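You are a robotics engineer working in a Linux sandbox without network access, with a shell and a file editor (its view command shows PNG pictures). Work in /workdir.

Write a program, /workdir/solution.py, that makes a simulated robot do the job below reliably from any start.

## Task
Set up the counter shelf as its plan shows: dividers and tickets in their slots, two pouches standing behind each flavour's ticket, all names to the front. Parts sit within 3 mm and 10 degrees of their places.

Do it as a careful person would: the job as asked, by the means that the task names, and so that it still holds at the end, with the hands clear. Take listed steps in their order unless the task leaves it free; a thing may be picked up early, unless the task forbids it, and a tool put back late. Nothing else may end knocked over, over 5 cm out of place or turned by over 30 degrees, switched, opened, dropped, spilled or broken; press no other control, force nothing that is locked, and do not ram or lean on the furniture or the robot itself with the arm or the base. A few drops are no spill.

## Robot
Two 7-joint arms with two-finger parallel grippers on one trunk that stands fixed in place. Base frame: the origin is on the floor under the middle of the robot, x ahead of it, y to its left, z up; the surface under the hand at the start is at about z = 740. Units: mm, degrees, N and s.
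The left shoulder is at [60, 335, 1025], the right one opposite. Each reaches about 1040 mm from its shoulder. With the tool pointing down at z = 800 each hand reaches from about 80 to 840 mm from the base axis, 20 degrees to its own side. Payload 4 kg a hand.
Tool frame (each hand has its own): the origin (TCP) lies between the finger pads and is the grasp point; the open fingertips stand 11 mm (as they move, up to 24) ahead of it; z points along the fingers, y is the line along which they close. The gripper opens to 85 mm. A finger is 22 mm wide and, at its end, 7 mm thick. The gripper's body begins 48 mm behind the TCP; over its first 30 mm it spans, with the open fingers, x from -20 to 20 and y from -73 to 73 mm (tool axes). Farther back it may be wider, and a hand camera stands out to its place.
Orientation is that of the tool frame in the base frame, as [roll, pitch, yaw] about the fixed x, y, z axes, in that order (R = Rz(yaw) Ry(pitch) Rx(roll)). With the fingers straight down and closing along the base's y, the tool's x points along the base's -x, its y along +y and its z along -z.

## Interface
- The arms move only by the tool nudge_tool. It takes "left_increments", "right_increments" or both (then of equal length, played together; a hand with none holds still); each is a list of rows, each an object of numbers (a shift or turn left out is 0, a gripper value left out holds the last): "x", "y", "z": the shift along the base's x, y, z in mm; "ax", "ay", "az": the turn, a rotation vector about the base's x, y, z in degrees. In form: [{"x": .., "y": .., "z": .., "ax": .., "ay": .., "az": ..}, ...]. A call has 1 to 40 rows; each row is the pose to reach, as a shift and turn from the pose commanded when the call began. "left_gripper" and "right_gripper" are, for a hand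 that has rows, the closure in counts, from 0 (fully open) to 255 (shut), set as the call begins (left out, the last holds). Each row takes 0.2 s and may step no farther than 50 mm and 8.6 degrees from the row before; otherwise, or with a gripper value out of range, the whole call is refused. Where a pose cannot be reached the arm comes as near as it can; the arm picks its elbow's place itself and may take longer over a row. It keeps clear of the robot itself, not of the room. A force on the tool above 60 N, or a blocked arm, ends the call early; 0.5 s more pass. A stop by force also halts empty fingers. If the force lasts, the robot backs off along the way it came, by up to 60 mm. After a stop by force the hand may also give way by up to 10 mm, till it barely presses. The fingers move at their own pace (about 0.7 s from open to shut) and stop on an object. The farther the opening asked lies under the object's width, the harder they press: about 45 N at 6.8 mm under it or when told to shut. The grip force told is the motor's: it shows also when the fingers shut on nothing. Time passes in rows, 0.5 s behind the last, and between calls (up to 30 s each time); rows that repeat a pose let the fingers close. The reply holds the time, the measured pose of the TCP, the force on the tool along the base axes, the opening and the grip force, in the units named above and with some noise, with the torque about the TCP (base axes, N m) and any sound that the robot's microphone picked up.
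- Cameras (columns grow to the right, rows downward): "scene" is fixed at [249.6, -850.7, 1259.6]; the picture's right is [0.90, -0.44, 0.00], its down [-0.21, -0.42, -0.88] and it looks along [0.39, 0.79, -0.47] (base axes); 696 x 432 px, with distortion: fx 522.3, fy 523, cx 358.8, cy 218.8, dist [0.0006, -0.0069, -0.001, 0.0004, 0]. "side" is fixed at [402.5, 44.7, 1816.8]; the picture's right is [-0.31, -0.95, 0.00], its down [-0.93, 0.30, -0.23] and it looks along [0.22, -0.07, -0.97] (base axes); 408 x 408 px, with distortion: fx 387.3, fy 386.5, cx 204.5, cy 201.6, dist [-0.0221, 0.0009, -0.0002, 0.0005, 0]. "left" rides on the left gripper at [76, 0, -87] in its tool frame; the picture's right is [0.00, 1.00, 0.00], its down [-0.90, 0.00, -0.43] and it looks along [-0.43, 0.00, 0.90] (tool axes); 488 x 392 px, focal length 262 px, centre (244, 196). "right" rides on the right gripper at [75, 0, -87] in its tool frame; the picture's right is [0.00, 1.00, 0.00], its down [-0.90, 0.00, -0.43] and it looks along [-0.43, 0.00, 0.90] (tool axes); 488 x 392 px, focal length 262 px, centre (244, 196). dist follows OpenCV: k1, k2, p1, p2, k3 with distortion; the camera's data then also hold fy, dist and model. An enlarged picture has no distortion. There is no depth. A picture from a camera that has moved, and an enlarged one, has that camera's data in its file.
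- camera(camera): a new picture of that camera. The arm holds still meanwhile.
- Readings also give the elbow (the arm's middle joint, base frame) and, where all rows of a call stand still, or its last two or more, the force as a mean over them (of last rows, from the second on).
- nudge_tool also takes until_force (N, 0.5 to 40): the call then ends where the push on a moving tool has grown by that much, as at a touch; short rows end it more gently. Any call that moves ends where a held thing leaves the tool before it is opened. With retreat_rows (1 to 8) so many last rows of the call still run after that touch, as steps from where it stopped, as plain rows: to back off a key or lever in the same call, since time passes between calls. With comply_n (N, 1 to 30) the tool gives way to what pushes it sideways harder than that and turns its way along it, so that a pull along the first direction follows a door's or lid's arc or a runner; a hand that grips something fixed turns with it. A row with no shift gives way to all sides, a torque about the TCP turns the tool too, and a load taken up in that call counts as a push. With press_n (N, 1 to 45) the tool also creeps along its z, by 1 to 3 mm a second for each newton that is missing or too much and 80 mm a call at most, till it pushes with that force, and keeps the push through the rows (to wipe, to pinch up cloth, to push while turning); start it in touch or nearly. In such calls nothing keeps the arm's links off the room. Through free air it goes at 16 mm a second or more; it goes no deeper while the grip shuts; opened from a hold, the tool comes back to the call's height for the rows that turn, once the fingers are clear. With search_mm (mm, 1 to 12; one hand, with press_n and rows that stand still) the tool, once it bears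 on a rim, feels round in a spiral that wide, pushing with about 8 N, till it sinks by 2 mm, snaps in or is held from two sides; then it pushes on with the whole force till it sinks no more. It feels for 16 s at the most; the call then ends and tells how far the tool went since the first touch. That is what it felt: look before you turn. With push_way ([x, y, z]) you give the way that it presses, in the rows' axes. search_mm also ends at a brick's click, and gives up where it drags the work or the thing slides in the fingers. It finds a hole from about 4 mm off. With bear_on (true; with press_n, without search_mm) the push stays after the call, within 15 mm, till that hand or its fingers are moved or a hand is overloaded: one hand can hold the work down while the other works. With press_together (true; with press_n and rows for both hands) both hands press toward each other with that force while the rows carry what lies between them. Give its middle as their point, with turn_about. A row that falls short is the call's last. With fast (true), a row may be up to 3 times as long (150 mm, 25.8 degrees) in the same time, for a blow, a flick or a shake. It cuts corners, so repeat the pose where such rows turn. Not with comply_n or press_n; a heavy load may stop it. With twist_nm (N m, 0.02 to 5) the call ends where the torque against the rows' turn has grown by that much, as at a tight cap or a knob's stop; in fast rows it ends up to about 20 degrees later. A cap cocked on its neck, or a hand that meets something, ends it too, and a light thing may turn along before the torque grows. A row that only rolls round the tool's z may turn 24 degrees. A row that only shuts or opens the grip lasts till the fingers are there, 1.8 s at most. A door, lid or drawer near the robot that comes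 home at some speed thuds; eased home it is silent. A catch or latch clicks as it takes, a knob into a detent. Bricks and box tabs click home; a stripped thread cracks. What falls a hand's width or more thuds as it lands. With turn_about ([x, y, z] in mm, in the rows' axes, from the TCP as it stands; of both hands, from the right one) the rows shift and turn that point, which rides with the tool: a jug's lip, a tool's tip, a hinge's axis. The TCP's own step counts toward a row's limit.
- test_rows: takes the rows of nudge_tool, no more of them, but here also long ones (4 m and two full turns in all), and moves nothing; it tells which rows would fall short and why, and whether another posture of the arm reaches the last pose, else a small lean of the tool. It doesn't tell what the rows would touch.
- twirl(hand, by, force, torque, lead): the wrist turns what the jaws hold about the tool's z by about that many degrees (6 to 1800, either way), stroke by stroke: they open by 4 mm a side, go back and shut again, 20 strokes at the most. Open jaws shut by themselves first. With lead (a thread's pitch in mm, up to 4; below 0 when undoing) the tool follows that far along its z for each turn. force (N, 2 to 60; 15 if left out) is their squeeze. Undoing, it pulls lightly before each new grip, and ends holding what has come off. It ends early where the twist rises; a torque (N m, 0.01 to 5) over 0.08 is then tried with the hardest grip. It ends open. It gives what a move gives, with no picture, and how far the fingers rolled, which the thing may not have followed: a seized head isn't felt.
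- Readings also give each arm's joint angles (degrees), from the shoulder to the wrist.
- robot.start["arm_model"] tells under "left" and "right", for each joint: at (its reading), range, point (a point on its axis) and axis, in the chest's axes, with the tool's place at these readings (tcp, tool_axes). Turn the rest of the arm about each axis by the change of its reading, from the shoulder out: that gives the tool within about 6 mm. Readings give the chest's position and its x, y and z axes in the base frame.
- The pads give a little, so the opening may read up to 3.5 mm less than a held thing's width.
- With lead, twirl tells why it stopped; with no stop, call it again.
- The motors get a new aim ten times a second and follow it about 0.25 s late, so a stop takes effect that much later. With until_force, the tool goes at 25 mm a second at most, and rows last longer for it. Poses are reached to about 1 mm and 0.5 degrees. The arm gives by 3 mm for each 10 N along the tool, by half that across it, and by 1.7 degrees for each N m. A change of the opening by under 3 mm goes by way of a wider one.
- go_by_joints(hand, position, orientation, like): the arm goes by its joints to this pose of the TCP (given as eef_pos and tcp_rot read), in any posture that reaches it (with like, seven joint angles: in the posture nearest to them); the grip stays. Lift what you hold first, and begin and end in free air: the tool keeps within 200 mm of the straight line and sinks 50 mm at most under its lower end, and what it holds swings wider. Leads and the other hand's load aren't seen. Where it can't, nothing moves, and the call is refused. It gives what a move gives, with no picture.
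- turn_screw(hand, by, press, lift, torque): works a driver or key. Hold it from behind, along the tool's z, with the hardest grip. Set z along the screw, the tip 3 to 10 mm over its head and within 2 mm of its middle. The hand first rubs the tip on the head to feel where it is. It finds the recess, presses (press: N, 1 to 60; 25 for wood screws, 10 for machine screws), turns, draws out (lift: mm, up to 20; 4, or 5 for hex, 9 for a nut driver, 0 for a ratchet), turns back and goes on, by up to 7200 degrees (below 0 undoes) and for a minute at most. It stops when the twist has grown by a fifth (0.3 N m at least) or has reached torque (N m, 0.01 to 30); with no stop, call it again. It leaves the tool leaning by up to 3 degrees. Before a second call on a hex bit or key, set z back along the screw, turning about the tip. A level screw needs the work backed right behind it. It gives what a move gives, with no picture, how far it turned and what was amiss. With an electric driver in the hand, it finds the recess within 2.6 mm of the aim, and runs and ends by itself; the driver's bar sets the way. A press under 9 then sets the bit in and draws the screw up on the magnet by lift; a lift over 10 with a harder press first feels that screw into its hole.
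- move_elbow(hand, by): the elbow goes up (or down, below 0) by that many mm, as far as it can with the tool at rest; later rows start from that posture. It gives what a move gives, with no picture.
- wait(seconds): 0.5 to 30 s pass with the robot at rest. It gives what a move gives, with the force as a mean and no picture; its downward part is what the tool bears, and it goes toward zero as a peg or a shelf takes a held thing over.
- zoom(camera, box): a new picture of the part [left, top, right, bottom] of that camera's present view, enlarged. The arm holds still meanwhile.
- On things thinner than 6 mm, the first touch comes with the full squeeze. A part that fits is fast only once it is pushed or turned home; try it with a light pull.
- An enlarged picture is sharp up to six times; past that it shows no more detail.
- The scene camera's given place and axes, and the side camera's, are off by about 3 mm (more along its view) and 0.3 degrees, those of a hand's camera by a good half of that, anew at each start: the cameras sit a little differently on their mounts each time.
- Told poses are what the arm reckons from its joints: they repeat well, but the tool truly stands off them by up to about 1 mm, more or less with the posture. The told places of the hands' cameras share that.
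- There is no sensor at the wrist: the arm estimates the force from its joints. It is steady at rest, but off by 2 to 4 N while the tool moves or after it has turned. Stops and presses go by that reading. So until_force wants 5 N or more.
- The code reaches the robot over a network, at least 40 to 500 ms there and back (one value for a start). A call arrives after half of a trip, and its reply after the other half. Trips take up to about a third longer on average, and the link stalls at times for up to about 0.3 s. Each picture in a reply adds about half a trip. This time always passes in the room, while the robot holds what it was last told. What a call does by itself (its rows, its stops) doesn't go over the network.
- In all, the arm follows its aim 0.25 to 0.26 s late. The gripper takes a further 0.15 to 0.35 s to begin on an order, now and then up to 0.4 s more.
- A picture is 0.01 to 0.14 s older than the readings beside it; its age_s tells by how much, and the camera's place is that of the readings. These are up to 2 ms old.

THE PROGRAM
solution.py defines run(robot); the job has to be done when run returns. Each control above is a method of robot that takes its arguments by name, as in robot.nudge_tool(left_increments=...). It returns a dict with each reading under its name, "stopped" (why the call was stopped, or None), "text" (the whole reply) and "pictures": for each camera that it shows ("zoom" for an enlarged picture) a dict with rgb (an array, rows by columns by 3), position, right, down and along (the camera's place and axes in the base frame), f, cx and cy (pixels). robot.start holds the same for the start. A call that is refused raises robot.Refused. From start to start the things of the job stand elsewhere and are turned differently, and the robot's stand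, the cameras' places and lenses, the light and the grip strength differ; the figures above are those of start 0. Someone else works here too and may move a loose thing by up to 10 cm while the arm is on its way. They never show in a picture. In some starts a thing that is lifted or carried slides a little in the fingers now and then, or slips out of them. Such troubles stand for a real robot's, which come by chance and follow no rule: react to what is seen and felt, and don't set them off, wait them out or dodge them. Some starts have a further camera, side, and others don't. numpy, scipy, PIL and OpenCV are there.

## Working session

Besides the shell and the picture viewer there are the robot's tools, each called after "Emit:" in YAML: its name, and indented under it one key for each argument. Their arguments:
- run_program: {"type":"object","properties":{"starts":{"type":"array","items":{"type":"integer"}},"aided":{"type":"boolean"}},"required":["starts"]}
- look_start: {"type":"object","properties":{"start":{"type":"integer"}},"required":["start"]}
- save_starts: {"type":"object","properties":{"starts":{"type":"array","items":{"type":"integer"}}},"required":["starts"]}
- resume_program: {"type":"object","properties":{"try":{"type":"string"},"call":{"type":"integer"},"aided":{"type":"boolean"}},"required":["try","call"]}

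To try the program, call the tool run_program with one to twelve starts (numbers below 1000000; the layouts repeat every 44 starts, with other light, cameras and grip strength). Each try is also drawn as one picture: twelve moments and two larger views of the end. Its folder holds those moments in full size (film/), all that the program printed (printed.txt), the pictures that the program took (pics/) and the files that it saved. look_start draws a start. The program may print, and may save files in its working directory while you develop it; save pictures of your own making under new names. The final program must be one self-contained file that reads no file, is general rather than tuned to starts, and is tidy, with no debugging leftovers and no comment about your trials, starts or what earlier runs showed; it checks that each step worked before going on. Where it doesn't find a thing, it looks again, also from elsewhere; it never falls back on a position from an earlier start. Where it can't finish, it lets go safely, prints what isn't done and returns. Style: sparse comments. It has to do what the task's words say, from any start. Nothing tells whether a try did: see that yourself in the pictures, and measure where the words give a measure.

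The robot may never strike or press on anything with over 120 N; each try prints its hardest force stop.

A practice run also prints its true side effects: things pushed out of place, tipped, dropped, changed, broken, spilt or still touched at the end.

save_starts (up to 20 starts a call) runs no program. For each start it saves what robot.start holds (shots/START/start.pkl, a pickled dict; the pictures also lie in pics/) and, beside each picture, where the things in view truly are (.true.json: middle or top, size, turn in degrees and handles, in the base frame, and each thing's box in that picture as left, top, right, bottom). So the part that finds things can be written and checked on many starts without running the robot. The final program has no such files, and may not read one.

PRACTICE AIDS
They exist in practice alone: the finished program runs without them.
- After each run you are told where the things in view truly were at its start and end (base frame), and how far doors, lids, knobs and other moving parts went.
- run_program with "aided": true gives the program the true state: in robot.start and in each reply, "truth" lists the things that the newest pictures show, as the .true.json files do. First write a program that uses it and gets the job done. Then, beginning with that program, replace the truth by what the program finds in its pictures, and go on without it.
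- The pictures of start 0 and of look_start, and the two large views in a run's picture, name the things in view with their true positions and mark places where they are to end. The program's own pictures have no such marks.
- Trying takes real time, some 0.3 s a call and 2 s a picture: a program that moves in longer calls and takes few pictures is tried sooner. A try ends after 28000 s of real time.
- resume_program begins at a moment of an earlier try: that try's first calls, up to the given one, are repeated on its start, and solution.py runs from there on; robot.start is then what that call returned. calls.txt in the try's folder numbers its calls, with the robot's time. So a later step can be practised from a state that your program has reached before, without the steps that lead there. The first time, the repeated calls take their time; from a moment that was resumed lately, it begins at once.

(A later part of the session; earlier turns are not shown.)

```bash
cd /workdir/dev && wc -l *.py && cat p1_geom.py p2_shapes.py
```

```text
    58 base0.py
     4 build.py
    58 d_log.py
     1 d_only.py
    24 d_true.py
    30 e1.py
    44 e2.py
    21 fake.py
    17 fing.py
    50 fing2.py
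    29 fing3.py
  1152 lib.py
   144 p1_geom.py
   292 p2_shapes.py
   232 p3_vision.py
   201 p4_arm.py
   102 p5_counter.py
   165 p6_job.py
    11 t1.py
    18 t2.py
     9 t3.py
    11 t4.py
    28 t5.py
    41 t6.py
    37 t7.py
    14 t8.py
    42 tri.py
    21 u.py
    42 v.py
  2898 total
"""Sets up the counter shelf as its plan shows: dividers, then tickets, then pouches.

Poses are 4x4 matrices, in mm. A thing's own axes are x to the right as seen from its front,
y to its back and z up, from the middle of its foot.
"""
import itertools
from collections import namedtuple

import cv2
import numpy as np
from numpy.linalg import inv, norm
from scipy.spatial.transform import Rotation


# ---------------------------------------------------------------- geometry

def shift(x=0.0, y=0.0, z=0.0):
    pose = np.eye(4)
    pose[:3, 3] = x, y, z
    return pose


def turn(axes, degrees):
    pose = np.eye(4)
    pose[:3, :3] = Rotation.from_euler(axes, degrees, degrees=True).as_matrix()
    return pose


def motion(steps):
    """Poses from shifts and rotation vectors (..., 6)."""
    steps = np.asarray(steps, float)
    poses = np.tile(np.eye(4), steps.shape[:-1] + (1, 1))
    poses[..., :3, :3] = Rotation.from_rotvec(steps[..., 3:], degrees=True).as_matrix()
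    poses[..., :3, 3] = steps[..., :3]
    return poses


def placed(pose, point):
    pose = pose.copy()
    pose[..., :3, 3] = point
    return pose


def apply(pose, points):
    return np.asarray(points, float) @ pose[:3, :3].T + pose[:3, 3]


def unit(vectors):
    return vectors / np.maximum(norm(vectors, axis=-1, keepdims=True), 1e-9)


def dot(a, b):
    return (a * b).sum(-1)


def angle(a, b):
    return np.degrees(np.arccos(np.clip(dot(unit(a), unit(b)), -1, 1)))


def step_between(a, b):
    """Shift and rotation vector that take pose a to pose b."""
    spin = Rotation.from_matrix(b[:3, :3] @ a[:3, :3].T).as_rotvec(degrees=True)
    return np.r_[b[:3, 3] - a[:3, 3], spin]


def near(a, b, mm, degrees):
    step = step_between(a, b)
    return norm(step[:3]) <= mm and norm(step[3:]) <= degrees


UP = np.array([0.0, 0.0, 1.0])
CUBE = np.array(list(itertools.product((-1.0, 1.0), repeat=3)))


class Boxes:
    """Oriented boxes, for clearances and lines of sight."""

    def __init__(self, poses=(), halves=()):
        self.poses = np.reshape(poses, (-1, 4, 4))
        self.halves = np.reshape(halves, (-1, 3))

    @classmethod
    def spanning(cls, *spans):
        """From rows x0, x1, y0, y1, z0, z1."""
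        spans = np.reshape(spans, (-1, 3, 2))
        return cls([shift(*span.mean(1)) for span in spans], np.ptp(spans, axis=2) / 2)

    def __add__(self, other):
        return Boxes(np.r_[self.poses, other.poses], np.r_[self.halves, other.halves])

    def at(self, pose):
        return Boxes(pose @ self.poses, self.halves)

    def grown(self, mm):
        return Boxes(self.poses, self.halves + mm)

    def corners(self):
        local = CUBE * self.halves[:, None]
        return local @ self.poses[:, :3, :3].transpose(0, 2, 1) + self.poses[:, None, :3, 3]

    def extents(self):
        return dot(np.abs(self.poses[:, :3, :3]), self.halves[:, None])

    def gap(self, other, most=30.0):
        """Least clearance to the other boxes, by separating axes; below 0 they overlap."""
        offsets = other.poses[None, :, :3, 3] - self.poses[:, None, :3, 3]
        apart = (np.abs(offsets) - self.extents()[:, None] - other.extents()).max(2)
        i, j = np.nonzero(apart < most)
        if not len(i):
            return most
        a = self.poses[i, :3, :3].transpose(0, 2, 1)
        b = other.poses[j, :3, :3].transpose(0, 2, 1)
        crossed = np.cross(a[:, :, None], b[:, None]).reshape(-1, 9, 3) + 1e-6
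        axes = np.concatenate([a, b, unit(crossed)], 1)
        gaps = np.abs(dot(axes, offsets[i, j][:, None]))
        for sides, halves in ((a, self.halves[i]), (b, other.halves[j])):
            gaps -= dot(np.abs(axes @ sides.transpose(0, 2, 1)), halves[:, None])
        return min(most, gaps.max(1).min())

    def hit(self, origin, rays):
        """The multiple of each ray at which it first enters a box."""
        first = np.full(len(rays), np.inf)
        ways = unit(rays)
        for pose, half in zip(self.poses, self.halves):
            offset = pose[:3, 3] - origin
            beside = offset @ offset - half @ half
            close = np.nonzero(ways @ offset > (np.sqrt(beside) if beside > 0 else -np.inf))[0]
            if len(close):
                scale = 1 / (rays[close] @ pose[:3, :3] + 1e-12)
                middle, spread = offset @ pose[:3, :3] * scale, half * np.abs(scale)
                enter, leave = (middle - spread).max(1), (middle + spread).min(1)
                met = (enter < leave) & (enter > 0)
                first[close[met]] = np.minimum(first[close[met]], enter[met])
        return first


def bar(start, end, half_x, half_y):
    """A box round the line between two points."""
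    start, end = np.asarray(start, float), np.asarray(end, float)
    z = unit(end - start)
    y = unit(np.cross(z, [1, 0, 0]))
    pose = shift(*(start + end) / 2)
    pose[:3, :3] = np.c_[np.cross(y, z), y, z]
    return Boxes([pose], [half_x, half_y, norm(end - start) / 2 + half_y])


# ---------------------------------------------------------------- models of the things

Design = namedtuple('Design', 'band front back disc fullness lean twist')
FLAVOURS = {
    'aloo sev': Design('blue', 'beige', 'beige', 'yellow', 1.05, 2.0, -0.9),
    'ratlami sev': Design('orange', 'sky', 'sky', 'gold', 1.13, -1.6, 0.8),
    'gathiya': Design('pink', 'sage', 'sage', 'gold', 1.1, 1.2, -2.7),
    'pudina mix': Design('black', 'brown', 'beige', 'green', 0.88, -0.9, -0.9),
}

# Mean and spread of log brightness, redness and yellowness, in pictures balanced on the table.
COLOURS = {
#COLOURS
}
INK = {name: index for index, name in enumerate(COLOURS)}

ROW_X = (-135, -45, 45, 135)
DIVIDER_X = (-90, 0, 90)
DIVIDER_Y, TICKET_Y = 9.0, -56.0
BACK_CELL_Y, FRONT_CELL_Y = 28.7, -19.8
TABLE_Z, SHELF_Z = 740.0, 14.0
POUCH_HEIGHT = 104.5
RACK_SLOTS = ([shift(x, 0, 8) @ turn('z', 90) for x in (-36, 0, 36)]
              + [shift(x, y, 8) @ turn('z', yaw)
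                 for x in (-115, 115) for y in (-24, 24) for yaw in (0, 180)])

Grasp = namedtuple('Grasp', 'tool width opening cost')
Outline = namedtuple('Outline', 'points tangents normals beyond inks')
Skin = namedtuple('Skin', 'points normals areas inks')


def fingertip(width):
    """How far the fingertips stand ahead of the TCP at an opening."""
    return np.sqrt(57 ** 2 - (width / 2 - 6) ** 2) - 32.7


def hand_boxes(width, margin=0):
    half, tip = width / 2, fingertip(width)
    crank = (0, 56 + 0.3 * half - 0.0037 * half ** 2, -62 - 0.6 * half)
    finger = Boxes.spanning((-11, 11, 0, 7, -38, 0), (-8, 8, 7, 13.5, -38, -6),
                            (-15, 15, 0, 13, -47, -34), (-13, 13, 13, 31, -52, -39))
    finger = (finger.at(shift(0, half, tip)) + bar((0, half + 7, tip - 46), (0, 13, -73), 19, 6)
              + bar((0, half + 25, tip - 46), crank, 14, 6) + bar(crank, (0, 31, -80), 6, 6))
    body = Boxes.spanning((-38, 38, -17, 17, -90, -52), (-20, 20, -42, 42, -95, -62),
                          (-39, 39, -39, 39, -250, -90), (-57, -32, -22, 22, -122, -74),
                          (60, 100, -17, 17, -117, -74), (35, 80, -48, 48, -170, -130),
                          (-48, 48, -48, 48, -355, -250))
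    return finger + finger.at(turn('z', 180)) + body.grown(margin)


def grasps_at(point, closing, approach, depth, width, opening, cost):
    """Both grasps whose fingertips reach by depth past the point."""
    found = []
    for y in (np.array(closing, float), -np.array(closing, float)):
        tool = shift(*(point + (depth - fingertip(width)) * approach))
        tool[:3, :3] = np.c_[np.cross(y, approach), y, approach]
        found.append(Grasp(tool, width, opening, cost))
    return found


def slanted(axis, degrees):
    return -turn(axis, degrees)[:3, 2]


def loft(rings):
    """The faces of a solid, from its counter-clockwise sections, lowest first."""
    rings = np.asarray(rings, float)
    faces = [rings[0][::-1], rings[-1]]
    for low, high in zip(rings, rings[1:]):
        faces += [np.array([low[k - 1], low[k], high[k], high[k - 1]]) for k in range(len(low))]
    return faces


def block(x0, x1, y0, y1, z0, z1):
    return loft([[(x0, y0, z), (x1, y0, z), (x1, y1, z), (x0, y1, z)] for z in (z0, z1)])


def area_vector(face):
    return np.cross(face, np.roll(face, -1, 0)).sum(0) / 2


def spaced(length, spacing):
    count = max(1, round(length / spacing))
    return (np.arange(count) + 0.5) / count


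class Shape:
    """What is known of a kind of thing: its boxes, outline, coloured skin and grasps."""
    spacing, hollow, grasps = 3.0, False, ()
    twins = stances = (np.eye(4),)

    def __init__(self, spans, solids=None, prints=()):
        self.boxes = Boxes.spanning(*spans)
        corners = self.boxes.corners().reshape(-1, 3)
        self.middle = (corners.min(0) + corners.max(0)) / 2
        solids = solids or [block(*span) for span in spans]
        self.vertices = np.unique(np.vstack([face for solid in solids for face in solid]), axis=0)
        self.outline = self.sample_edges(solids, prints)
        self.skin = self.sample_faces([face for solid in solids for face in solid])

    def ink(self, point, normal):
        raise NotImplementedError

    def lowest(self, poses):
        return (poses[..., 2, :3] @ self.vertices.T).min(-1) + poses[..., 2, 3]

    def resting(self, pose, floor=TABLE_Z):
        return shift(z=floor - self.lowest(pose)) @ pose

    def distance(self, a, b):
        """How far any corner lies apart in two poses."""
        return min(norm(apply(a, self.vertices) - apply(b @ twin, self.vertices), axis=1).max()
                   for twin in self.twins)

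    def sample_edges(self, solids, prints):
        edges = [(a, b, normal, -normal) for a, b, normal in prints]
        for solid in solids:
            sides = {(tuple(a), tuple(b)): unit(area_vector(face))
                     for face in solid for a, b in zip(np.roll(face, 1, 0), face)}
            edges += [(np.array(a), np.array(b), sides[a, b], sides[b, a]) for a, b in sides]
        rows = []
        for a, b, normal, beyond in edges:
            tangent = unit(b - a)
            inward = np.cross(normal, tangent)
            for point in a + np.outer(spaced(norm(b - a), self.spacing), b - a):
                rows.append((point, tangent, normal, beyond, INK[self.ink(point + inward, normal)]))
        return Outline(*map(np.array, zip(*rows)))

    def sample_faces(self, faces):
        rows = []
        for face in faces:
            for k in range(len(face) // 2 - 1):
                a, b, c, d = quad = face[[k, k + 1, -k - 2, -k - 1]]
                area = area_vector(quad)
                cells = list(itertools.product(spaced(norm(b - a), 2 * self.spacing),
                                               spaced(norm(c - b), 2 * self.spacing)))
                for u, v in cells if norm(area) > len(cells) * self.spacing ** 2 / 2 else ():
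                    point = (a + u * (b - a)) * (1 - v) + (d + u * (c - d)) * v
                    rows.append((point, unit(area), norm(area) / len(cells),
                                 INK[self.ink(point, unit(area))]))
        return Skin(*map(np.array, zip(*rows)))


class Fixture(Shape):
    spacing, hollow = 5.0, True

    def __init__(self, colour, spans, solids=None):
        self.colour = colour
        super().__init__(spans, solids)

    def ink(self, point, normal):
        return self.colour


def frame_shape():
    spans = [(-183, 183, -64, 64, 0, SHELF_Z), (-183, 183, 61, 64, SHELF_Z, 74.5),
             (-183, -180, -46, 61, SHELF_Z, 48), (180, 183, -46, 61, SHELF_Z, 48)]
    for x in ROW_X:
        spans.append((x - 34, x + 34, TICKET_Y - 5.3, TICKET_Y + 5.3, SHELF_Z, 25.5))
        spans += [(x - 34, x + 34, y - 2, y + 2, SHELF_Z, 21.5) for y in (-44, 4.4, 53)]
    for x in DIVIDER_X:
        spans += [(x - 5.3, x + 5.3, *ends, SHELF_Z, 27.5) for ends in ((-46.5, -26.5), (42, 61))]
    return Fixture('slate', spans)


def tray_shape():
    spans = [(-110, 110, -125, 125, 0, 4)]
    spans += [(x - 2.5, x + 2.5, -120, 120, 4, 10) for x in (-107, 107)]
    spans += [(-105, 105, y - 2.5, y + 2.5, 4, 10) for y in (-122, 122)]
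    rings = [[(-x, -y, z), (x, -y, z), (x, y, z), (-x, y, z)]
             for x, y, z in ((106, 121, 0), (110, 125, 10))]
    return Fixture('steel', spans, [loft(rings)])


def rack_shape():
    spans = [(-160, 160, -55, 55, 0, 8)]
    spans += [(x - 5, x + 5, -30, 30, 8, 16) for x in (-36, 0, 36)]
    spans += [(x - 22, x + 22, y - 5, y + 5, 8, 16) for x in (-115, 115) for y in (-24, 24)]
    return Fixture('walnut', spans)


class Plate(Shape):
    """A divider or, with a price label on its front, a ticket."""
    spacing, squeeze, seating_force = 2.0, 7, 10
    stances = (np.eye(4), turn('x', 90), turn('x', -90))

    def __init__(self, length, colour, labelled):
        self.colour, self.labelled = colour, labelled
        label = np.array([(-15, -1.5, 11), (15, -1.5, 11), (15, -1.5, 22.5), (-15, -1.5, 22.5)])
        prints = [(a, b, np.array([0, -1.0, 0])) for a, b in zip(np.roll(label, 1, 0), label)]
        super().__init__([(-length / 2, length / 2, -1.5, 1.5, 0, 36)],
                         prints=prints if labelled else ())
        if not labelled:
            self.twins = [shift(z=18) @ turn('xz', flips) @ shift(z=-18)
                          for flips in itertools.product((0, 180), repeat=2)]
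        self.grasps = []
        for lean in range(-40, 41, 5):
            self.grasps += grasps_at(np.array([0, 0, 28 + abs(lean) / 10]), (0, 1, 0),
                                     slanted('y', lean), 9, 3, 20, (lean / 25) ** 2)

    def ink(self, point, normal):
        on_label = self.labelled and normal[1] < -0.5 and abs(point[0]) < 15 and 11 < point[2] < 22.5
        return 'yellow' if on_label else self.colour


class Pouch(Shape):
    squeeze, seating_force = 5, 7
    stances = (np.eye(4), turn('x', 98), turn('x', -98))
    LEVELS = (0, 15, 32, 50, 66, 80, 92, POUCH_HEIGHT)
    HALF_WIDTHS = (28.3, 27.7, 28, 29.2, 30.8, 32.4, 33.7, 34)
    HALF_DEPTHS = (13.8, 14, 13.5, 11.5, 8.5, 4.5, 0.6, 0.3)

    def __init__(self, design):
        self.design = design
        rings = []
        for z, half in zip(self.LEVELS, self.HALF_WIDTHS):
            xs = np.array([-half, -19.5, 0, 19.5, half])
            rings.append([self.surface(x * -side, z, side) for side in (-1, 1) for x in xs])
        across = np.array([-27, -19.5, 0, 19.5, 27])
        around = np.linspace(0, 2 * np.pi, 25)
        lines = [(1, [(-x, 80.5) for x in across]), (-1, [(x, 70) for x in across]),
                 (-1, [(x, 58) for x in across]),
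                 (-1, np.c_[23 * np.cos(around), 34 + 21 * np.sin(around)])]
        prints = []
        for side, line in lines:
            points = [self.surface(x, z, side) for x, z in line]
            prints += [(a, b, unit(np.array([(a[0] + b[0]) / 100, side, 0.1])))
                       for a, b in zip(points, points[1:])]
        super().__init__([(-30, 30, -14, 14, 0, 45), (-31.5, 31.5, -11.5, 11.5, 45, 66),
                          (-33, 33, -7.5, 7.5, 66, 84), (-34, 34, -2.5, 2.5, 84, POUCH_HEIGHT)],
                         [loft(rings)], prints)
        self.grasps = []
        for lean in range(-50, 51, 10):
            self.grasps += grasps_at(np.array([0, 0, 96]), (0, 1, 0), slanted('y', lean),
                                     5, 8, 30, 0.3 + (lean / 30) ** 2)
        for lean in range(-80, 81, 5):
            height = np.interp(abs(lean), (30, 70), (85, 52))
            width = 2 * np.interp(height + 8, self.LEVELS, self.HALF_WIDTHS)
            self.grasps += grasps_at(np.array([0, 0, height]), (1, 0, 0), slanted('x', lean),
                                     np.interp(abs(lean), (30, 60), (9, 4)), width, width + 12,
                                     (lean / 60) ** 2)

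    def surface(self, x, z, side):
        half = np.interp(z, self.LEVELS, self.HALF_WIDTHS)
        shoulder = np.interp(z, (0, 40), (0.93, 0.7))
        depth = np.interp(z, self.LEVELS, self.HALF_DEPTHS) * np.interp(z, (0, 45), (1, self.design.fullness))
        bulge = max(0.3, depth * np.interp(abs(x), (0, 19.5, half), (1, shoulder, 0)))
        warp = (self.design.lean + self.design.twist * x / 34) * (z / POUCH_HEIGHT) ** 3
        return np.array([x, side * bulge + warp, z])

    def ink(self, point, normal):
        x, _, z = point
        if normal[1] > 0:
            return self.design.band if z > 80.5 else self.design.back
        if np.hypot(x / 23, (z - 34) / 21) < 1:
            return self.design.disc
        if 58 < z < 70:
            return self.design.back
        return self.design.band if z > 49 else self.design.front


class Pads(Shape):
    """The grey sides of the open finger pads, in the tool's frame."""
    spacing = 1.3
    INNER, OUTER, HEEL, TIP = 44.15, 49.45, -26.3, 8.7

    def __init__(self):
        prints = []
        for y0, y1 in ((self.INNER, self.OUTER), (-self.OUTER, -self.INNER)):
            strip = np.array([(11, y0, self.HEEL), (11, y1, self.HEEL),
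                              (11, y1, self.TIP), (11, y0, self.TIP)])
            prints += [(a, b, np.array([1.0, 0, 0])) for a, b in zip(np.roll(strip, 1, 0), strip)]
        self.outline = self.sample_edges((), prints)

    def ink(self, point, normal):
        return 'pad'


class Thing:
    def __init__(self, name, shape, pose=None):
        self.name, self.shape, self.pose = name, shape, pose

    def boxes(self):
        return self.shape.boxes.at(self.pose)

    def middle(self):
        return apply(self.pose, self.shape.middle)

    def surroundings(self, mm):
        return self.boxes().grown(mm).corners().reshape(-1, 3)
```

```bash
cd /workdir/dev && cat p3_vision.py
```

```text
# ---------------------------------------------------------------- vision

WOOD = np.array([150, 116, 80], np.float32)
Fit = namedtuple('Fit', 'pose support count')


def tints(rgb):
    red, green, blue = np.moveaxis(np.log(rgb + 12), -1, 0)
    return np.stack([np.log(rgb.mean(-1) + 12), red - green, green - blue], -1)


def balance(rgb):
    """The gains that give the table, which fills most of the picture, its known colour."""
    colours = rgb.reshape(-1, 3)
    _, red, yellow = tints(colours).T
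    wooden = (red > 0.06) & (yellow > 0.15)
    return WOOD / np.median(colours[wooden], 0) if wooden.mean() > 0.02 else np.float32(1)


def likeness(rgb):
    """How likely each colour is under each ink (last axis)."""
    light, red, yellow = np.moveaxis(tints(rgb), -1, 0)[..., None]
    light_0, red_0, yellow_0, *spreads = np.array(list(COLOURS.values()), np.float32).T
    hue = np.arctan2(yellow_0, red_0)
    red, yellow = red - red_0, yellow - yellow_0
    offsets = (light - light_0, red * np.cos(hue) + yellow * np.sin(hue),
               yellow * np.cos(hue) - red * np.sin(hue))
    distance = sum((offset / spread) ** 2 for offset, spread in zip(offsets, spreads))
    return (1 + distance / 5) ** -4 * np.sqrt(5e-4 / np.prod(spreads, 0))


class View:
    """A picture with its camera's pose and the parts of the robot that may hide things."""

    def __init__(self, picture, pose, gain, robot):
        self.rgb = cv2.GaussianBlur(picture['rgb'].astype(np.float32) * gain, (0, 0), 0.7)
        self.pose, self.robot = pose, robot
        self.focal, self.centre = picture['f'], np.array([picture['cx'], picture['cy']]) - 0.5
        self.size = np.array(self.rgb.shape[1::-1])

    @property
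    def eye(self):
        return self.pose[:3, 3]

    def project(self, points):
        local = (points - self.eye) @ self.pose[:3, :3]
        depth = np.maximum(local[..., 2], 1)
        return local[..., :2] / depth[..., None] * self.focal + self.centre, depth

    def rays(self, pixels):
        return np.c_[(pixels - self.centre) / self.focal, np.ones(len(pixels))] @ self.pose[:3, :3].T

    def contains(self, pixels):
        return ((pixels >= 3) & (pixels < self.size - 4)).all(-1)

    def sample(self, pixels):
        flat = pixels.astype(np.float32).reshape(len(pixels), -1, 2)
        found = cv2.remap(self.rgb, flat, None, cv2.INTER_LINEAR, borderMode=cv2.BORDER_REPLICATE)
        return found.reshape(pixels.shape[:-1] + (3,))

    def sees(self, points, cover):
        seen = self.contains(self.project(points)[0])
        seen[seen] = (self.robot + cover).hit(self.eye, points[seen] - self.eye) > 1
        return seen

    def visible_outline(self, shape, pose, cover):
        outline = shape.outline
        sight = unit(apply(inv(pose), self.eye) - outline.points)
        printed = dot(outline.normals, outline.beyond) < -0.99
        chosen = np.nonzero((dot(outline.normals, sight) > 0.3 * printed)
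                            & (dot(outline.beyond, sight) <= 0))[0]
        if shape.hollow:
            cover = cover + shape.boxes.at(pose).grown(-0.2)
        return chosen[self.sees(apply(pose, outline.points[chosen]), cover)]

    def find_edges(self, shape, pose, chosen, reach):
        """For outline points: the plane through the eye and the edge seen near each, and its worth."""
        outline, each = shape.outline, np.arange(len(chosen))
        points = apply(pose, outline.points[chosen])
        pixels, depth = self.project(points)
        along = unit(self.project(points + outline.tangents[chosen] @ pose[:3, :3].T)[0] - pixels)
        stride = np.clip(reach * self.focal / depth / 12, 0.6, 4)[:, None]
        outward = np.c_[-along[:, 1], along[:, 0]] * stride
        across = pixels[:, None] + np.arange(-17, 18)[:, None] * outward[:, None]
        beside = np.arange(-2, 3)[:, None] * (along * np.maximum(stride, 1))[:, None, None]
        profile = self.sample(across[:, :, None] + beside).mean(2)

        before, after = profile[:, 2:-6] + profile[:, 3:-5], profile[:, 5:-3] + profile[:, 6:-2]
        change = (after - before) / ((after + before) / 2 + 50)
        grey = change.mean(-1)
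        contrast = np.sqrt(grey ** 2 + 3 * ((change - grey[..., None]) ** 2).sum(-1))
        slope = norm(after - before, axis=-1)

        alike = likeness(profile)
        own = np.sqrt(alike[each, :, outline.inks[chosen]] / (alike.max(-1) + 0.003))
        own = (own[:, :-3] + own[:, 1:-2] + own[:, 2:-1] + own[:, 3:]) / 4
        inside, outside = own[:, :-7], own[:, 7:]
        worth = np.tanh(np.maximum(contrast[:, 1:-1] - 0.02, 0) / 0.13)
        worth *= 0.1 + 0.4 * inside + 0.6 * np.maximum(inside - outside, 0)
        worth *= (slope[:, 1:-1] >= slope[:, :-2]) & (slope[:, 1:-1] >= slope[:, 2:])
        mm = np.arange(-12, 13) * stride * (depth / self.focal)[:, None]
        best = (worth * np.exp(-0.7 * (mm / reach) ** 2)).argmax(1)
        left, peak, right = (slope[each, best + k] for k in range(3))
        offset = best - 12 + np.clip((right - left) / (4 * peak - 2 * left - 2 * right + 1e-6), -1, 1)
        pixels = pixels + offset[:, None] * outward
        planes = unit(np.cross(self.rays(pixels), self.rays(pixels + 10 * along)))
        return planes, worth[each, best], depth / self.focal


def fit_outline(views, shape, start, cover, freedom, axes=None, reaches=(6, 4, 2.5, 1.5, 1.5)):
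    """Moves a shape onto the edges in the views; freedom is its expected play along and about the axes."""
    if axes is None:
        axes = shift(*apply(start, shape.middle))
    stiffness = np.diag(1 / np.square(freedom))
    step, pose, back = np.zeros(6), start, inv(axes)
    for reach in reaches:
        found = []
        for view in views:
            chosen = view.visible_outline(shape, pose, cover)
            if len(chosen):
                planes, worth, grain = view.find_edges(shape, pose, chosen, reach)
                doubt = norm(pose[:3, 3] - view.eye) / 600
                trust = 1 / (1 + 4 * grain ** 2 + doubt ** 2 * len(chosen) / 8)
                found.append((shape.outline.points[chosen], planes, planes @ view.eye, worth, grain, trust))
        if not found:
            return Fit(start, 0.0, 0)
        model, planes, levels, worth, grain, trust = map(np.concatenate, zip(*found))
        for scale in (reach, reach / 2, reach / 3, reach / 3):
            points = apply(pose, model)
            misses = dot(points, planes) - levels
            normals = planes @ axes[:3, :3]
            slopes = np.c_[normals, np.radians(np.cross(apply(back, points) - step[:3], normals))]
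            weighted = slopes.T * trust * worth / (1 + (misses / (scale + grain / 2)) ** 2) ** 2
            step -= np.linalg.solve(weighted @ slopes + stiffness, weighted @ misses + stiffness @ step)
            pose = axes @ motion(step) @ back @ start
    misses = dot(apply(pose, model), planes) - levels
    agreeing = np.minimum(worth / 0.35, 1) * np.exp(-(misses / (1.1 + grain)) ** 2)
    return Fit(pose, agreeing.mean(), len(model))


def fit_pads(view, pads, tool):
    outline = pads.outline
    inward = np.cross(outline.normals, outline.tangents) * 0.8
    offsets = np.mgrid[-6:6.1:0.75, -6:6.1:0.75, -10:10.1:2].reshape(3, -1).T @ view.pose[:3, :3].T
    inside, outside = (tints(view.sample(view.project(apply(tool, points) + offsets[:, None])[0]))[..., 0]
                       for points in (outline.points + inward, outline.points - inward))
    behind_tips = outline.points[:, 2] < 0
    best = np.clip(inside - outside, -1, 0.8)[:, behind_tips].sum(1).argmax()
    return fit_outline([view], pads, shift(*offsets[best]) @ tool, Boxes(),
                       (10, 10, 20, 0.05, 0.05, 3), view.pose, (1.5, 1, 1))


class Evidence:
    """For each pixel of a view and each ink: how much better than the background it explains the pixel."""

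    def __init__(self, view):
        self.view = view
        self.columns, rows = view.size // 2
        self.rays = view.rays(np.mgrid[:rows, :self.columns].reshape(2, -1)[::-1].T * 2 + 0.5)
        small = cv2.resize(view.rgb[:2 * rows, :2 * self.columns], None, fx=0.5, fy=0.5)
        self.alike = likeness(small.reshape(-1, 3))
        self.free = view.robot.hit(view.eye, self.rays)
        self.rival = self.alike[:, INK['wood']] + 0.12 * self.alike.max(1) + 0.003

    def add(self, boxes, colour=None):
        """Makes boxes part of the background; without a colour they explain whatever shows there."""
        depth = boxes.hit(self.view.eye, self.rays)
        shown = np.nonzero(depth < self.free)[0]
        alike = self.alike[shown, INK[colour]] if colour else self.alike[shown].max(1)
        self.rival[shown] = np.maximum(self.rival[shown], 1.12 * alike)
        self.free = np.minimum(self.free, depth + 6)

    def gain(self, cells, inks):
        return np.clip(np.log((self.alike[cells, inks] + 0.002) / self.rival[cells]), -2, 2) / 2

    def score(self, skin, poses):
        """The evidence for a skin at each pose, and the area seen."""
        turns = poses[:, :3, :3].transpose(0, 2, 1)
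        points = skin.points @ turns + poses[:, None, :3, 3]
        pixels, depth = self.view.project(points)
        seen = self.view.contains(pixels)
        cells = ((pixels + 0.5) / 2).astype(int)
        cells = (cells[..., 1] * self.columns + cells[..., 0]) * seen
        sight = turns @ unit(self.view.eye - points.mean(1))[..., None]
        areas = np.maximum(sight[..., 0] @ skin.normals.T, 0) * skin.areas
        areas *= seen & (depth < self.free[cells])
        return np.array([dot(areas, self.gain(cells, skin.inks)), areas.sum(1)])

    def proposals(self, shape, floors, count, rng):
        """Resting poses that put some patch of the skin on a pixel of its colour."""
        skin, stances = shape.skin, np.array([shape.resting(stance, 0) for stance in shape.stances])
        poses = motion(rng.uniform(0, 360, (count, 1)) * np.eye(6)[5]) @ rng.choice(stances, count)
        patches, cells = rng.integers(len(skin.inks), size=count), np.zeros(count, int)
        for ink in np.unique(skin.inks):
            chance = np.maximum(self.gain(slice(None), ink), 0.01) ** 2 * (self.rays[:, 2] < -0.25)
            chance = np.cumsum(chance * (self.free > 150), dtype=float)
            chosen = skin.inks[patches] == ink
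            cells[chosen] = np.searchsorted(chance, rng.uniform(0, chance[-1], chosen.sum()))
        rays, eye = self.rays[cells], self.view.eye
        poses[:, 2, 3] += TABLE_Z + rng.choice(floors, count)
        points = dot(poses[:, :3, :3], skin.points[patches, None]) + poses[:, :3, 3]
        poses[:, :3, 3] += eye + rays * (points[:, 2:] - eye[2]) / rays[:, 2:] - points
        return poses[dot(dot(poses[:, :3, :3], skin.normals[patches, None]), rays) < 0]


def search(shape, evidences, loose, rng):
    """The poses at which a shape's colours fit the views best; a loose thing may lie tilted."""
    floors = (0, 0, 4, 10, 20, 45) if loose else (0,)
    poses = np.concatenate([evidence.proposals(shape, floors, 6000 // len(evidences), rng)
                            for evidence in evidences])
    patches = rng.permutation(len(shape.skin.inks))[:140]
    skin = Skin(*(part[patches] for part in shape.skin))
    for spread, kept in ((12, 120), (9, 80), (7, 60), (5, 50), (4, 40), (3, 30), (2, 30), (0, 6)):
        middles = poses[:, :3, :3] @ shape.middle + poses[:, :3, 3]
        scores = sum(evidence.score(skin, poses)[0] for evidence in evidences)
        scores *= np.interp(shape.lowest(poses) - TABLE_Z, (15, 55, 110), (1, 0.85, 0))
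        order = np.argsort(-scores)
        kinds = np.c_[middles / 25, poses[:, :3, :2].reshape(-1, 6) * 1.5].round()[order]
        firsts = np.sort(np.unique(kinds, axis=0, return_index=True)[1])
        if not spread:
            return poses[order[firsts[:kept]]]
        parents = np.repeat(order[np.union1d(firsts[:kept], np.arange(kept // 3))], 8)
        steps = rng.normal(0, spread, (len(parents), 6)) * (0.7, 0.7, 0.5, 1.2, 1.2, 1.2)
        steps[::8] = 0
        steps[::2 if loose else 1, 2:5] = 0
        poses = poses[parents]
        poses[:, :3, 3] -= middles[parents]
        poses = motion(steps) @ poses
        poses[:, :3, 3] += middles[parents]
        poses[:, 2, 3] += np.maximum(TABLE_Z - shape.lowest(poses), 0)
```

```bash
cd /workdir/dev && cat p4_arm.py p5_counter.py
```

```text
# ---------------------------------------------------------------- arms

FORWARD = turn('x', 180)
UPPER_ARM, FOREARM, WRIST_TO_TCP = 421.0, 314.4, 309.5
FULLY_OPEN = 85.2


class Setback(Exception):
    """A step didn't work as planned."""


def swing_and_twist(pose):
    """The tool's lean from straight down, and its turn from having the camera ahead."""
    z = pose[:3, 2]
    swing = unit(np.cross(-UP, z)) * angle(-UP, z)
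    x = Rotation.from_rotvec(-swing, degrees=True).apply(pose[:3, 0])
    return swing, np.degrees(np.arctan2(x[1], x[0]))


def camera_pose(picture):
    pose = shift(*picture['position'])
    axes = np.c_[picture['right'], picture['down'], picture['along']]
    pose[:3, :3] = Rotation.from_matrix(axes).as_matrix()
    return pose


class Rig:
    """The robot and its latest readings."""

    def __init__(self, robot):
        self.robot, self.reading = robot, robot.start
        self.arms = left, right = Arm(self, 'left'), Arm(self, 'right')
        left.other, right.other = right, left

    def call(self, control, **arguments):
        try:
            self.reading = getattr(self.robot, control)(**arguments)
        except self.robot.Refused as refusal:
            raise Setback(str(refusal)) from refusal


class Arm:
    def __init__(self, rig, name):
        self.rig, self.name = rig, name
        self.side = 1 if name == 'left' else -1
        start = rig.reading
        shoulder = np.array(start['arm_model'][name]['point'][1])
        self.shoulder = start['chest position'] + shoulder @ np.array(start['chest axes'])
        self.aim = self.pose
        self.other = self.load = self.hold = None
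        self.camera = Camera(self, start['pictures'][name])

    def read(self, what):
        return np.array(self.rig.reading[f'{self.name}_{what}'])

    @property
    def pose(self):
        return shift(*self.read('eef_pos')) @ turn('xyz', self.read('tcp_rot'))

    @property
    def width(self):
        return float(self.read('gripper_width'))

    def boxes(self):
        wrist, elbow = apply(self.pose, (0, 0, -WRIST_TO_TCP)), self.read('elbow')
        return (hand_boxes(self.width).at(self.pose) + bar(wrist, elbow, 48, 48)
                + bar(elbow, self.shoulder, 50, 50))

    def strain(self, poses):
        """How near poses take the arm to the ends of its joints; inf where beyond."""
        x, z = poses[..., :3, 0], poses[..., :3, 2]
        line = poses[..., :3, 3] - WRIST_TO_TCP * z - self.shoulder
        reach, way = norm(line, axis=-1, keepdims=True), unit(line)
        along = (UPPER_ARM ** 2 - FOREARM ** 2 + reach ** 2) / (2 * reach)
        rise = np.sqrt(np.maximum(UPPER_ARM ** 2 - along ** 2, 0))
        forearm = unit(line - along * way - rise * unit(UP - way * way[..., 2:]))
        bend = angle(forearm, z)
        roll = angle(forearm - z * dot(forearm, z)[..., None], x)
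        level_x = x - (z - UP) * x[..., 2:] / np.minimum(z[..., 2:] - 1, -0.1)
        twist = np.abs(np.degrees(np.arctan2(level_x[..., 1], level_x[..., 0])))
        total = 0
        for value, easy, end in ((reach[..., 0], 670, 729), (reach[..., 0], 380, 280),
                                 (bend, 95, 113), (bend, 45, 16), (roll, 115, 160),
                                 (twist, 130, 160)):
            used = np.maximum((value - easy) / (end - easy), 0)
            total = total + np.where(used > 1, np.inf, 2 * used ** 2)
        return total

    def raised(self, pose, height):
        """The pose at no less than that height, drawn in where it would be out of reach."""
        pose = shift(z=max(0, height - pose[2, 3])) @ pose
        line = apply(pose, (0, 0, -WRIST_TO_TCP)) - self.shoulder
        excess = norm(line[:2]) - np.sqrt(729 ** 2 - line[2] ** 2)
        return shift(*-max(excess, 0) * unit(line[:2])) @ pose

    def glide(self, poses, mm=40.0, degrees=7.5):
        """Evenly spaced poses along the legs between poses, without the first."""
        marks = [np.hstack([pose[:3, 3], *swing_and_twist(pose)]) for pose in poses]
        path = []
        for a, b in zip(marks, marks[1:]):
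            leg = b - a
            count = int(max(norm(leg[:3]) / mm, (norm(leg[3:6]) + abs(leg[6])) / degrees)) + 1
            for mark in np.linspace(a, b, count + 1)[1:]:
                path.append(motion(mark[:6]) @ turn('z', mark[6]) @ FORWARD)
        return path

    def rows(self, path):
        rows, spin = [], np.zeros(3)
        for pose in path:
            step = step_between(self.aim, pose)
            if norm(step[3:] - spin) > 180:
                step[3:] -= 360 * unit(step[3:])
            spin = step[3:]
            rows.append(dict(zip(('x', 'y', 'z', 'ax', 'ay', 'az'), step.round(3).tolist())))
        return {f'{self.name}_increments': rows}

    def can_follow(self, poses):
        path = self.glide([self.aim, *poses], 200, 30)
        try:
            return 'every row is in reach' in self.rig.robot.test_rows(**self.rows(path))['text']
        except self.rig.robot.Refused:
            return False

    def follow(self, poses, mm=40.0, **options):
        """Moves through the poses; tells why it was stopped, if it was."""
        path = self.glide([self.aim, *poses, poses[-1]], mm)
        while path:
            part, path = path[:40], path[40:]
            self.rig.call('nudge_tool', **self.rows(part), **options)
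            if self.rig.reading['stopped'] or not near(self.pose, part[-1], 6, 3):
                self.aim = self.pose
                return self.rig.reading['stopped'] or 'the arm fell short'
            # The aim follows the readings only in part, as the joints stick by a little.
            drift = motion(step_between(part[-1], self.pose) / 4)
            self.aim = placed(drift @ part[-1], part[-1][:3, 3] + drift[:3, 3])
        return None

    def go(self, *poses, **options):
        stopped = self.follow(poses, **options)
        if stopped:
            raise Setback(f'{self.name} hand: {stopped}')

    def unwind(self, pose):
        """Goes to the pose by the joints, ending with the elbow up and the wrist unwound."""
        x, y, _ = apply(pose, (0, 0, -WRIST_TO_TCP)) - self.shoulder
        angles = Rotation.from_matrix(pose[:3, :3]).as_euler('xyz', degrees=True)
        self.rig.call('go_by_joints', hand=self.name, position=pose[:3, 3].tolist(),
                      orientation=angles.tolist(),
                      like=[float(np.degrees(np.arctan2(-y, x))), 0, 0, 100, 0, 70, 0])
        self.aim = self.pose

    def set_opening(self, width):
        counts = int(np.clip(round((FULLY_OPEN - width) / 0.336), 0, 255))
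        self.rig.call('nudge_tool', **self.rows([self.aim] * 2), **{f'{self.name}_gripper': counts})


class Camera:
    """The camera on a hand."""

    def __init__(self, arm, picture):
        self.arm, self.gain, self.correction = arm, np.float32(1), np.eye(4)
        self.mount = inv(arm.pose) @ camera_pose(picture)
        self.wide = View(picture, self.mount, self.gain, Boxes())

    def look(self, points=None):
        """A new view, enlarged onto the points if any are given."""
        robot, arm = self.arm.rig.robot, self.arm
        if points is None:
            picture = robot.camera(camera=arm.name)['pictures'][arm.name]
        else:
            size = self.wide.size
            pixels = np.clip(self.wide.project(apply(inv(arm.pose), points))[0], 0, size)
            half = size / 2 * max((np.ptp(pixels, axis=0) / size).max(), 1 / 6)
            middle = np.clip((pixels.min(0) + pixels.max(0)) / 2, half, size - half)
            box = np.r_[middle - half, middle + half].round().astype(int).tolist()
            picture = robot.zoom(camera=arm.name, box=box)['pictures']['zoom']
        hiding = (arm.boxes() + arm.other.boxes()).grown(1)
        return View(picture, camera_pose(picture) @ self.correction, self.gain, hiding)

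    def calibrate(self):
        """Finds how the camera sits on its mount, from where it sees the open finger pads."""
        pads, tool = Pads(), self.arm.pose
        view = self.look(apply(tool, pads.outline.points * (1, 1.15, 1.3)))
        view.robot = Boxes()
        fit = fit_pads(view, pads, tool)
        if fit.support > 0.4:
            self.correction = inv(view.pose) @ tool @ inv(fit.pose) @ view.pose

    def facing(self, eye, target):
        """The easiest pose of the tool that shows the target from the eye, above the fingers."""
        z = unit(target - eye)
        x = unit(np.cross(z, (1, 0, 0.5)))
        sight = shift(*eye)
        sight[:3, :3] = np.c_[x, np.cross(z, x), z]
        tools = np.array([sight @ turn('z', roll) @ turn('x', -12) @ inv(self.mount)
                          for roll in range(0, 360, 10)])
        twists = np.array([swing_and_twist(tool)[1] for tool in tools])
        leans = angle(tools[:, :3, 2], -UP)
        return tools[np.argmin(self.arm.strain(tools) + (twists / 150) ** 2 + (leans / 60) ** 2)]


# ---------------------------------------------------------------- the counter

Sighting = namedtuple('Sighting', 'pose edges colour area')
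TABLE = Boxes.spanning((0, 1400, -1000, 1000, TABLE_Z - 300, TABLE_Z))
CARD = shift(y=123) @ turn('x', -35)
SLIDING = (10, 10, 0.01, 0.01, 0.01, 10)


class Counter:
    """What is known of the things on the table; a pose of None means not found."""

    def __init__(self, rig):
        self.rig, self.rng = rig, np.random.default_rng(0)
        tray = tray_shape()
        self.frame, self.rack = Thing('frame', frame_shape()), Thing('rack', rack_shape())
        self.fixtures = [self.frame, self.rack, Thing('tray', tray), Thing('tray', tray)]
        self.shapes = {'divider': Plate(102, 'white', labelled=False)}
        for flavour, design in FLAVOURS.items():
            self.shapes[f'{flavour} ticket'] = Plate(60, design.band, labelled=True)
            self.shapes[f'{flavour} pouch'] = Pouch(design)
        self.order = list(FLAVOURS)
        self.loose = [Thing(name, self.shapes[name]) for name, _ in self.layout()]

    def layout(self):
        rows = list(zip(ROW_X, self.order))
        return ([('divider', shift(x, DIVIDER_Y, SHELF_Z) @ turn('z', 90)) for x in DIVIDER_X]
                + [(f'{flavour} ticket', shift(x, TICKET_Y, SHELF_Z)) for x, flavour in rows]
                + [(f'{flavour} pouch', shift(x, y, SHELF_Z))
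                   for y in (BACK_CELL_Y, FRONT_CELL_Y) for x, flavour in rows])

    def places(self):
        return [Thing(name, self.shapes[name], self.frame.pose @ pose) for name, pose in self.layout()]

    def known(self, without=None):
        return [thing for thing in self.fixtures + self.loose
                if thing.pose is not None and thing is not without]

    def boxes(self, without=None):
        return sum((thing.boxes() for thing in self.known(without)), Boxes())

    def card(self):
        return Boxes.spanning((-222, 222, -8, 20, 0, 338)).at(self.frame.pose @ CARD)

    def obstacles(self, without=None):
        wall = Boxes.spanning((-900, -735, -1000, 400, -100, 1000)).at(self.frame.pose)
        return self.boxes(without) + self.card() + wall + TABLE

    def floors(self, point):
        """The heights of the flat surfaces that a thing at this point may rest on."""
        for fixture in self.fixtures:
            half = fixture.shape.boxes.halves[0]
            if fixture.pose is not None and (abs(apply(inv(fixture.pose), point)) < half)[:2].all():
                return TABLE_Z + 2 * half[2]
        return TABLE_Z

    def settled(self, shape, pose):
        """The nearest pose in which the shape rests flat on what is under it."""
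        up = max((pose[:3, :3] @ twin[:3, :3] @ stance[2, :3]
                  for stance in shape.stances for twin in shape.twins), key=lambda way: way[2])
        middle = apply(pose, shape.middle)
        levelled = motion(np.r_[middle, unit(np.cross(up, UP)) * angle(up, UP)]) @ shift(*-middle) @ pose
        return shape.resting(levelled, self.floors(middle))

    def fit(self, thing, start, views):
        """Fits a thing's outline, as resting flat unless the views speak against that."""
        shape, cover = thing.shape, self.boxes(thing)
        if shape.hollow:
            return fit_outline(views, shape, start, cover, SLIDING, reaches=(10, 6, 3, 1.5))
        rest = self.settled(shape, start)
        free = Fit(start, 0.0, 0)
        if shape.distance(rest, start) > 1:
            free = fit_outline(views, shape, start, cover, (8, 8, 5, 10, 10, 10), reaches=(8, 6, 4, 2.5, 1.5, 1.5))
            rest = self.settled(shape, free.pose)
            if shape.distance(rest, free.pose) > 12:
                return free
        flat = fit_outline(views, shape, rest, cover, SLIDING, reaches=(5, 2.5, 1.5))
        return flat if flat.support >= 0.85 * free.support else free

    def anchor(self, view):
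        """Corrects a view's pose by where it shows the frame."""
        frame = self.frame
        fit = fit_outline([view], frame.shape, frame.pose, self.boxes(frame),
                          (1, 1, 1, 0.2, 0.2, 0.2), view.pose, (4, 2, 1.5))
        if fit.count > 60 and fit.support > 0.25:
            view.pose = frame.pose @ inv(fit.pose) @ view.pose
        return view

    def judge(self, thing, start, evidences):
        """Fits a thing from a start; gives the fit and how well edges and colours bear it out."""
        fit = self.fit(thing, start, [evidence.view for evidence in evidences])
        score, area = sum(evidence.score(thing.shape.skin, fit.pose[None]) for evidence in evidences)[:, 0]
        return Sighting(fit.pose, fit.support, score / (area + 1), area / thing.shape.skin.areas.sum())

    def find(self, thing, evidences):
        shape = thing.shape
        starts = list(search(shape, evidences, not shape.hollow, self.rng))[:2 if shape.hollow else 6]
        if isinstance(shape, Plate) and self.rack.pose is not None:
            slots = self.rack.pose @ np.array(RACK_SLOTS[3:] if shape.labelled else RACK_SLOTS[:3])
            starts.append(slots[sum(evidence.score(shape.skin, slots)[0] for evidence in evidences).argmax()])
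        return [self.judge(thing, start, evidences) for start in starts]
```

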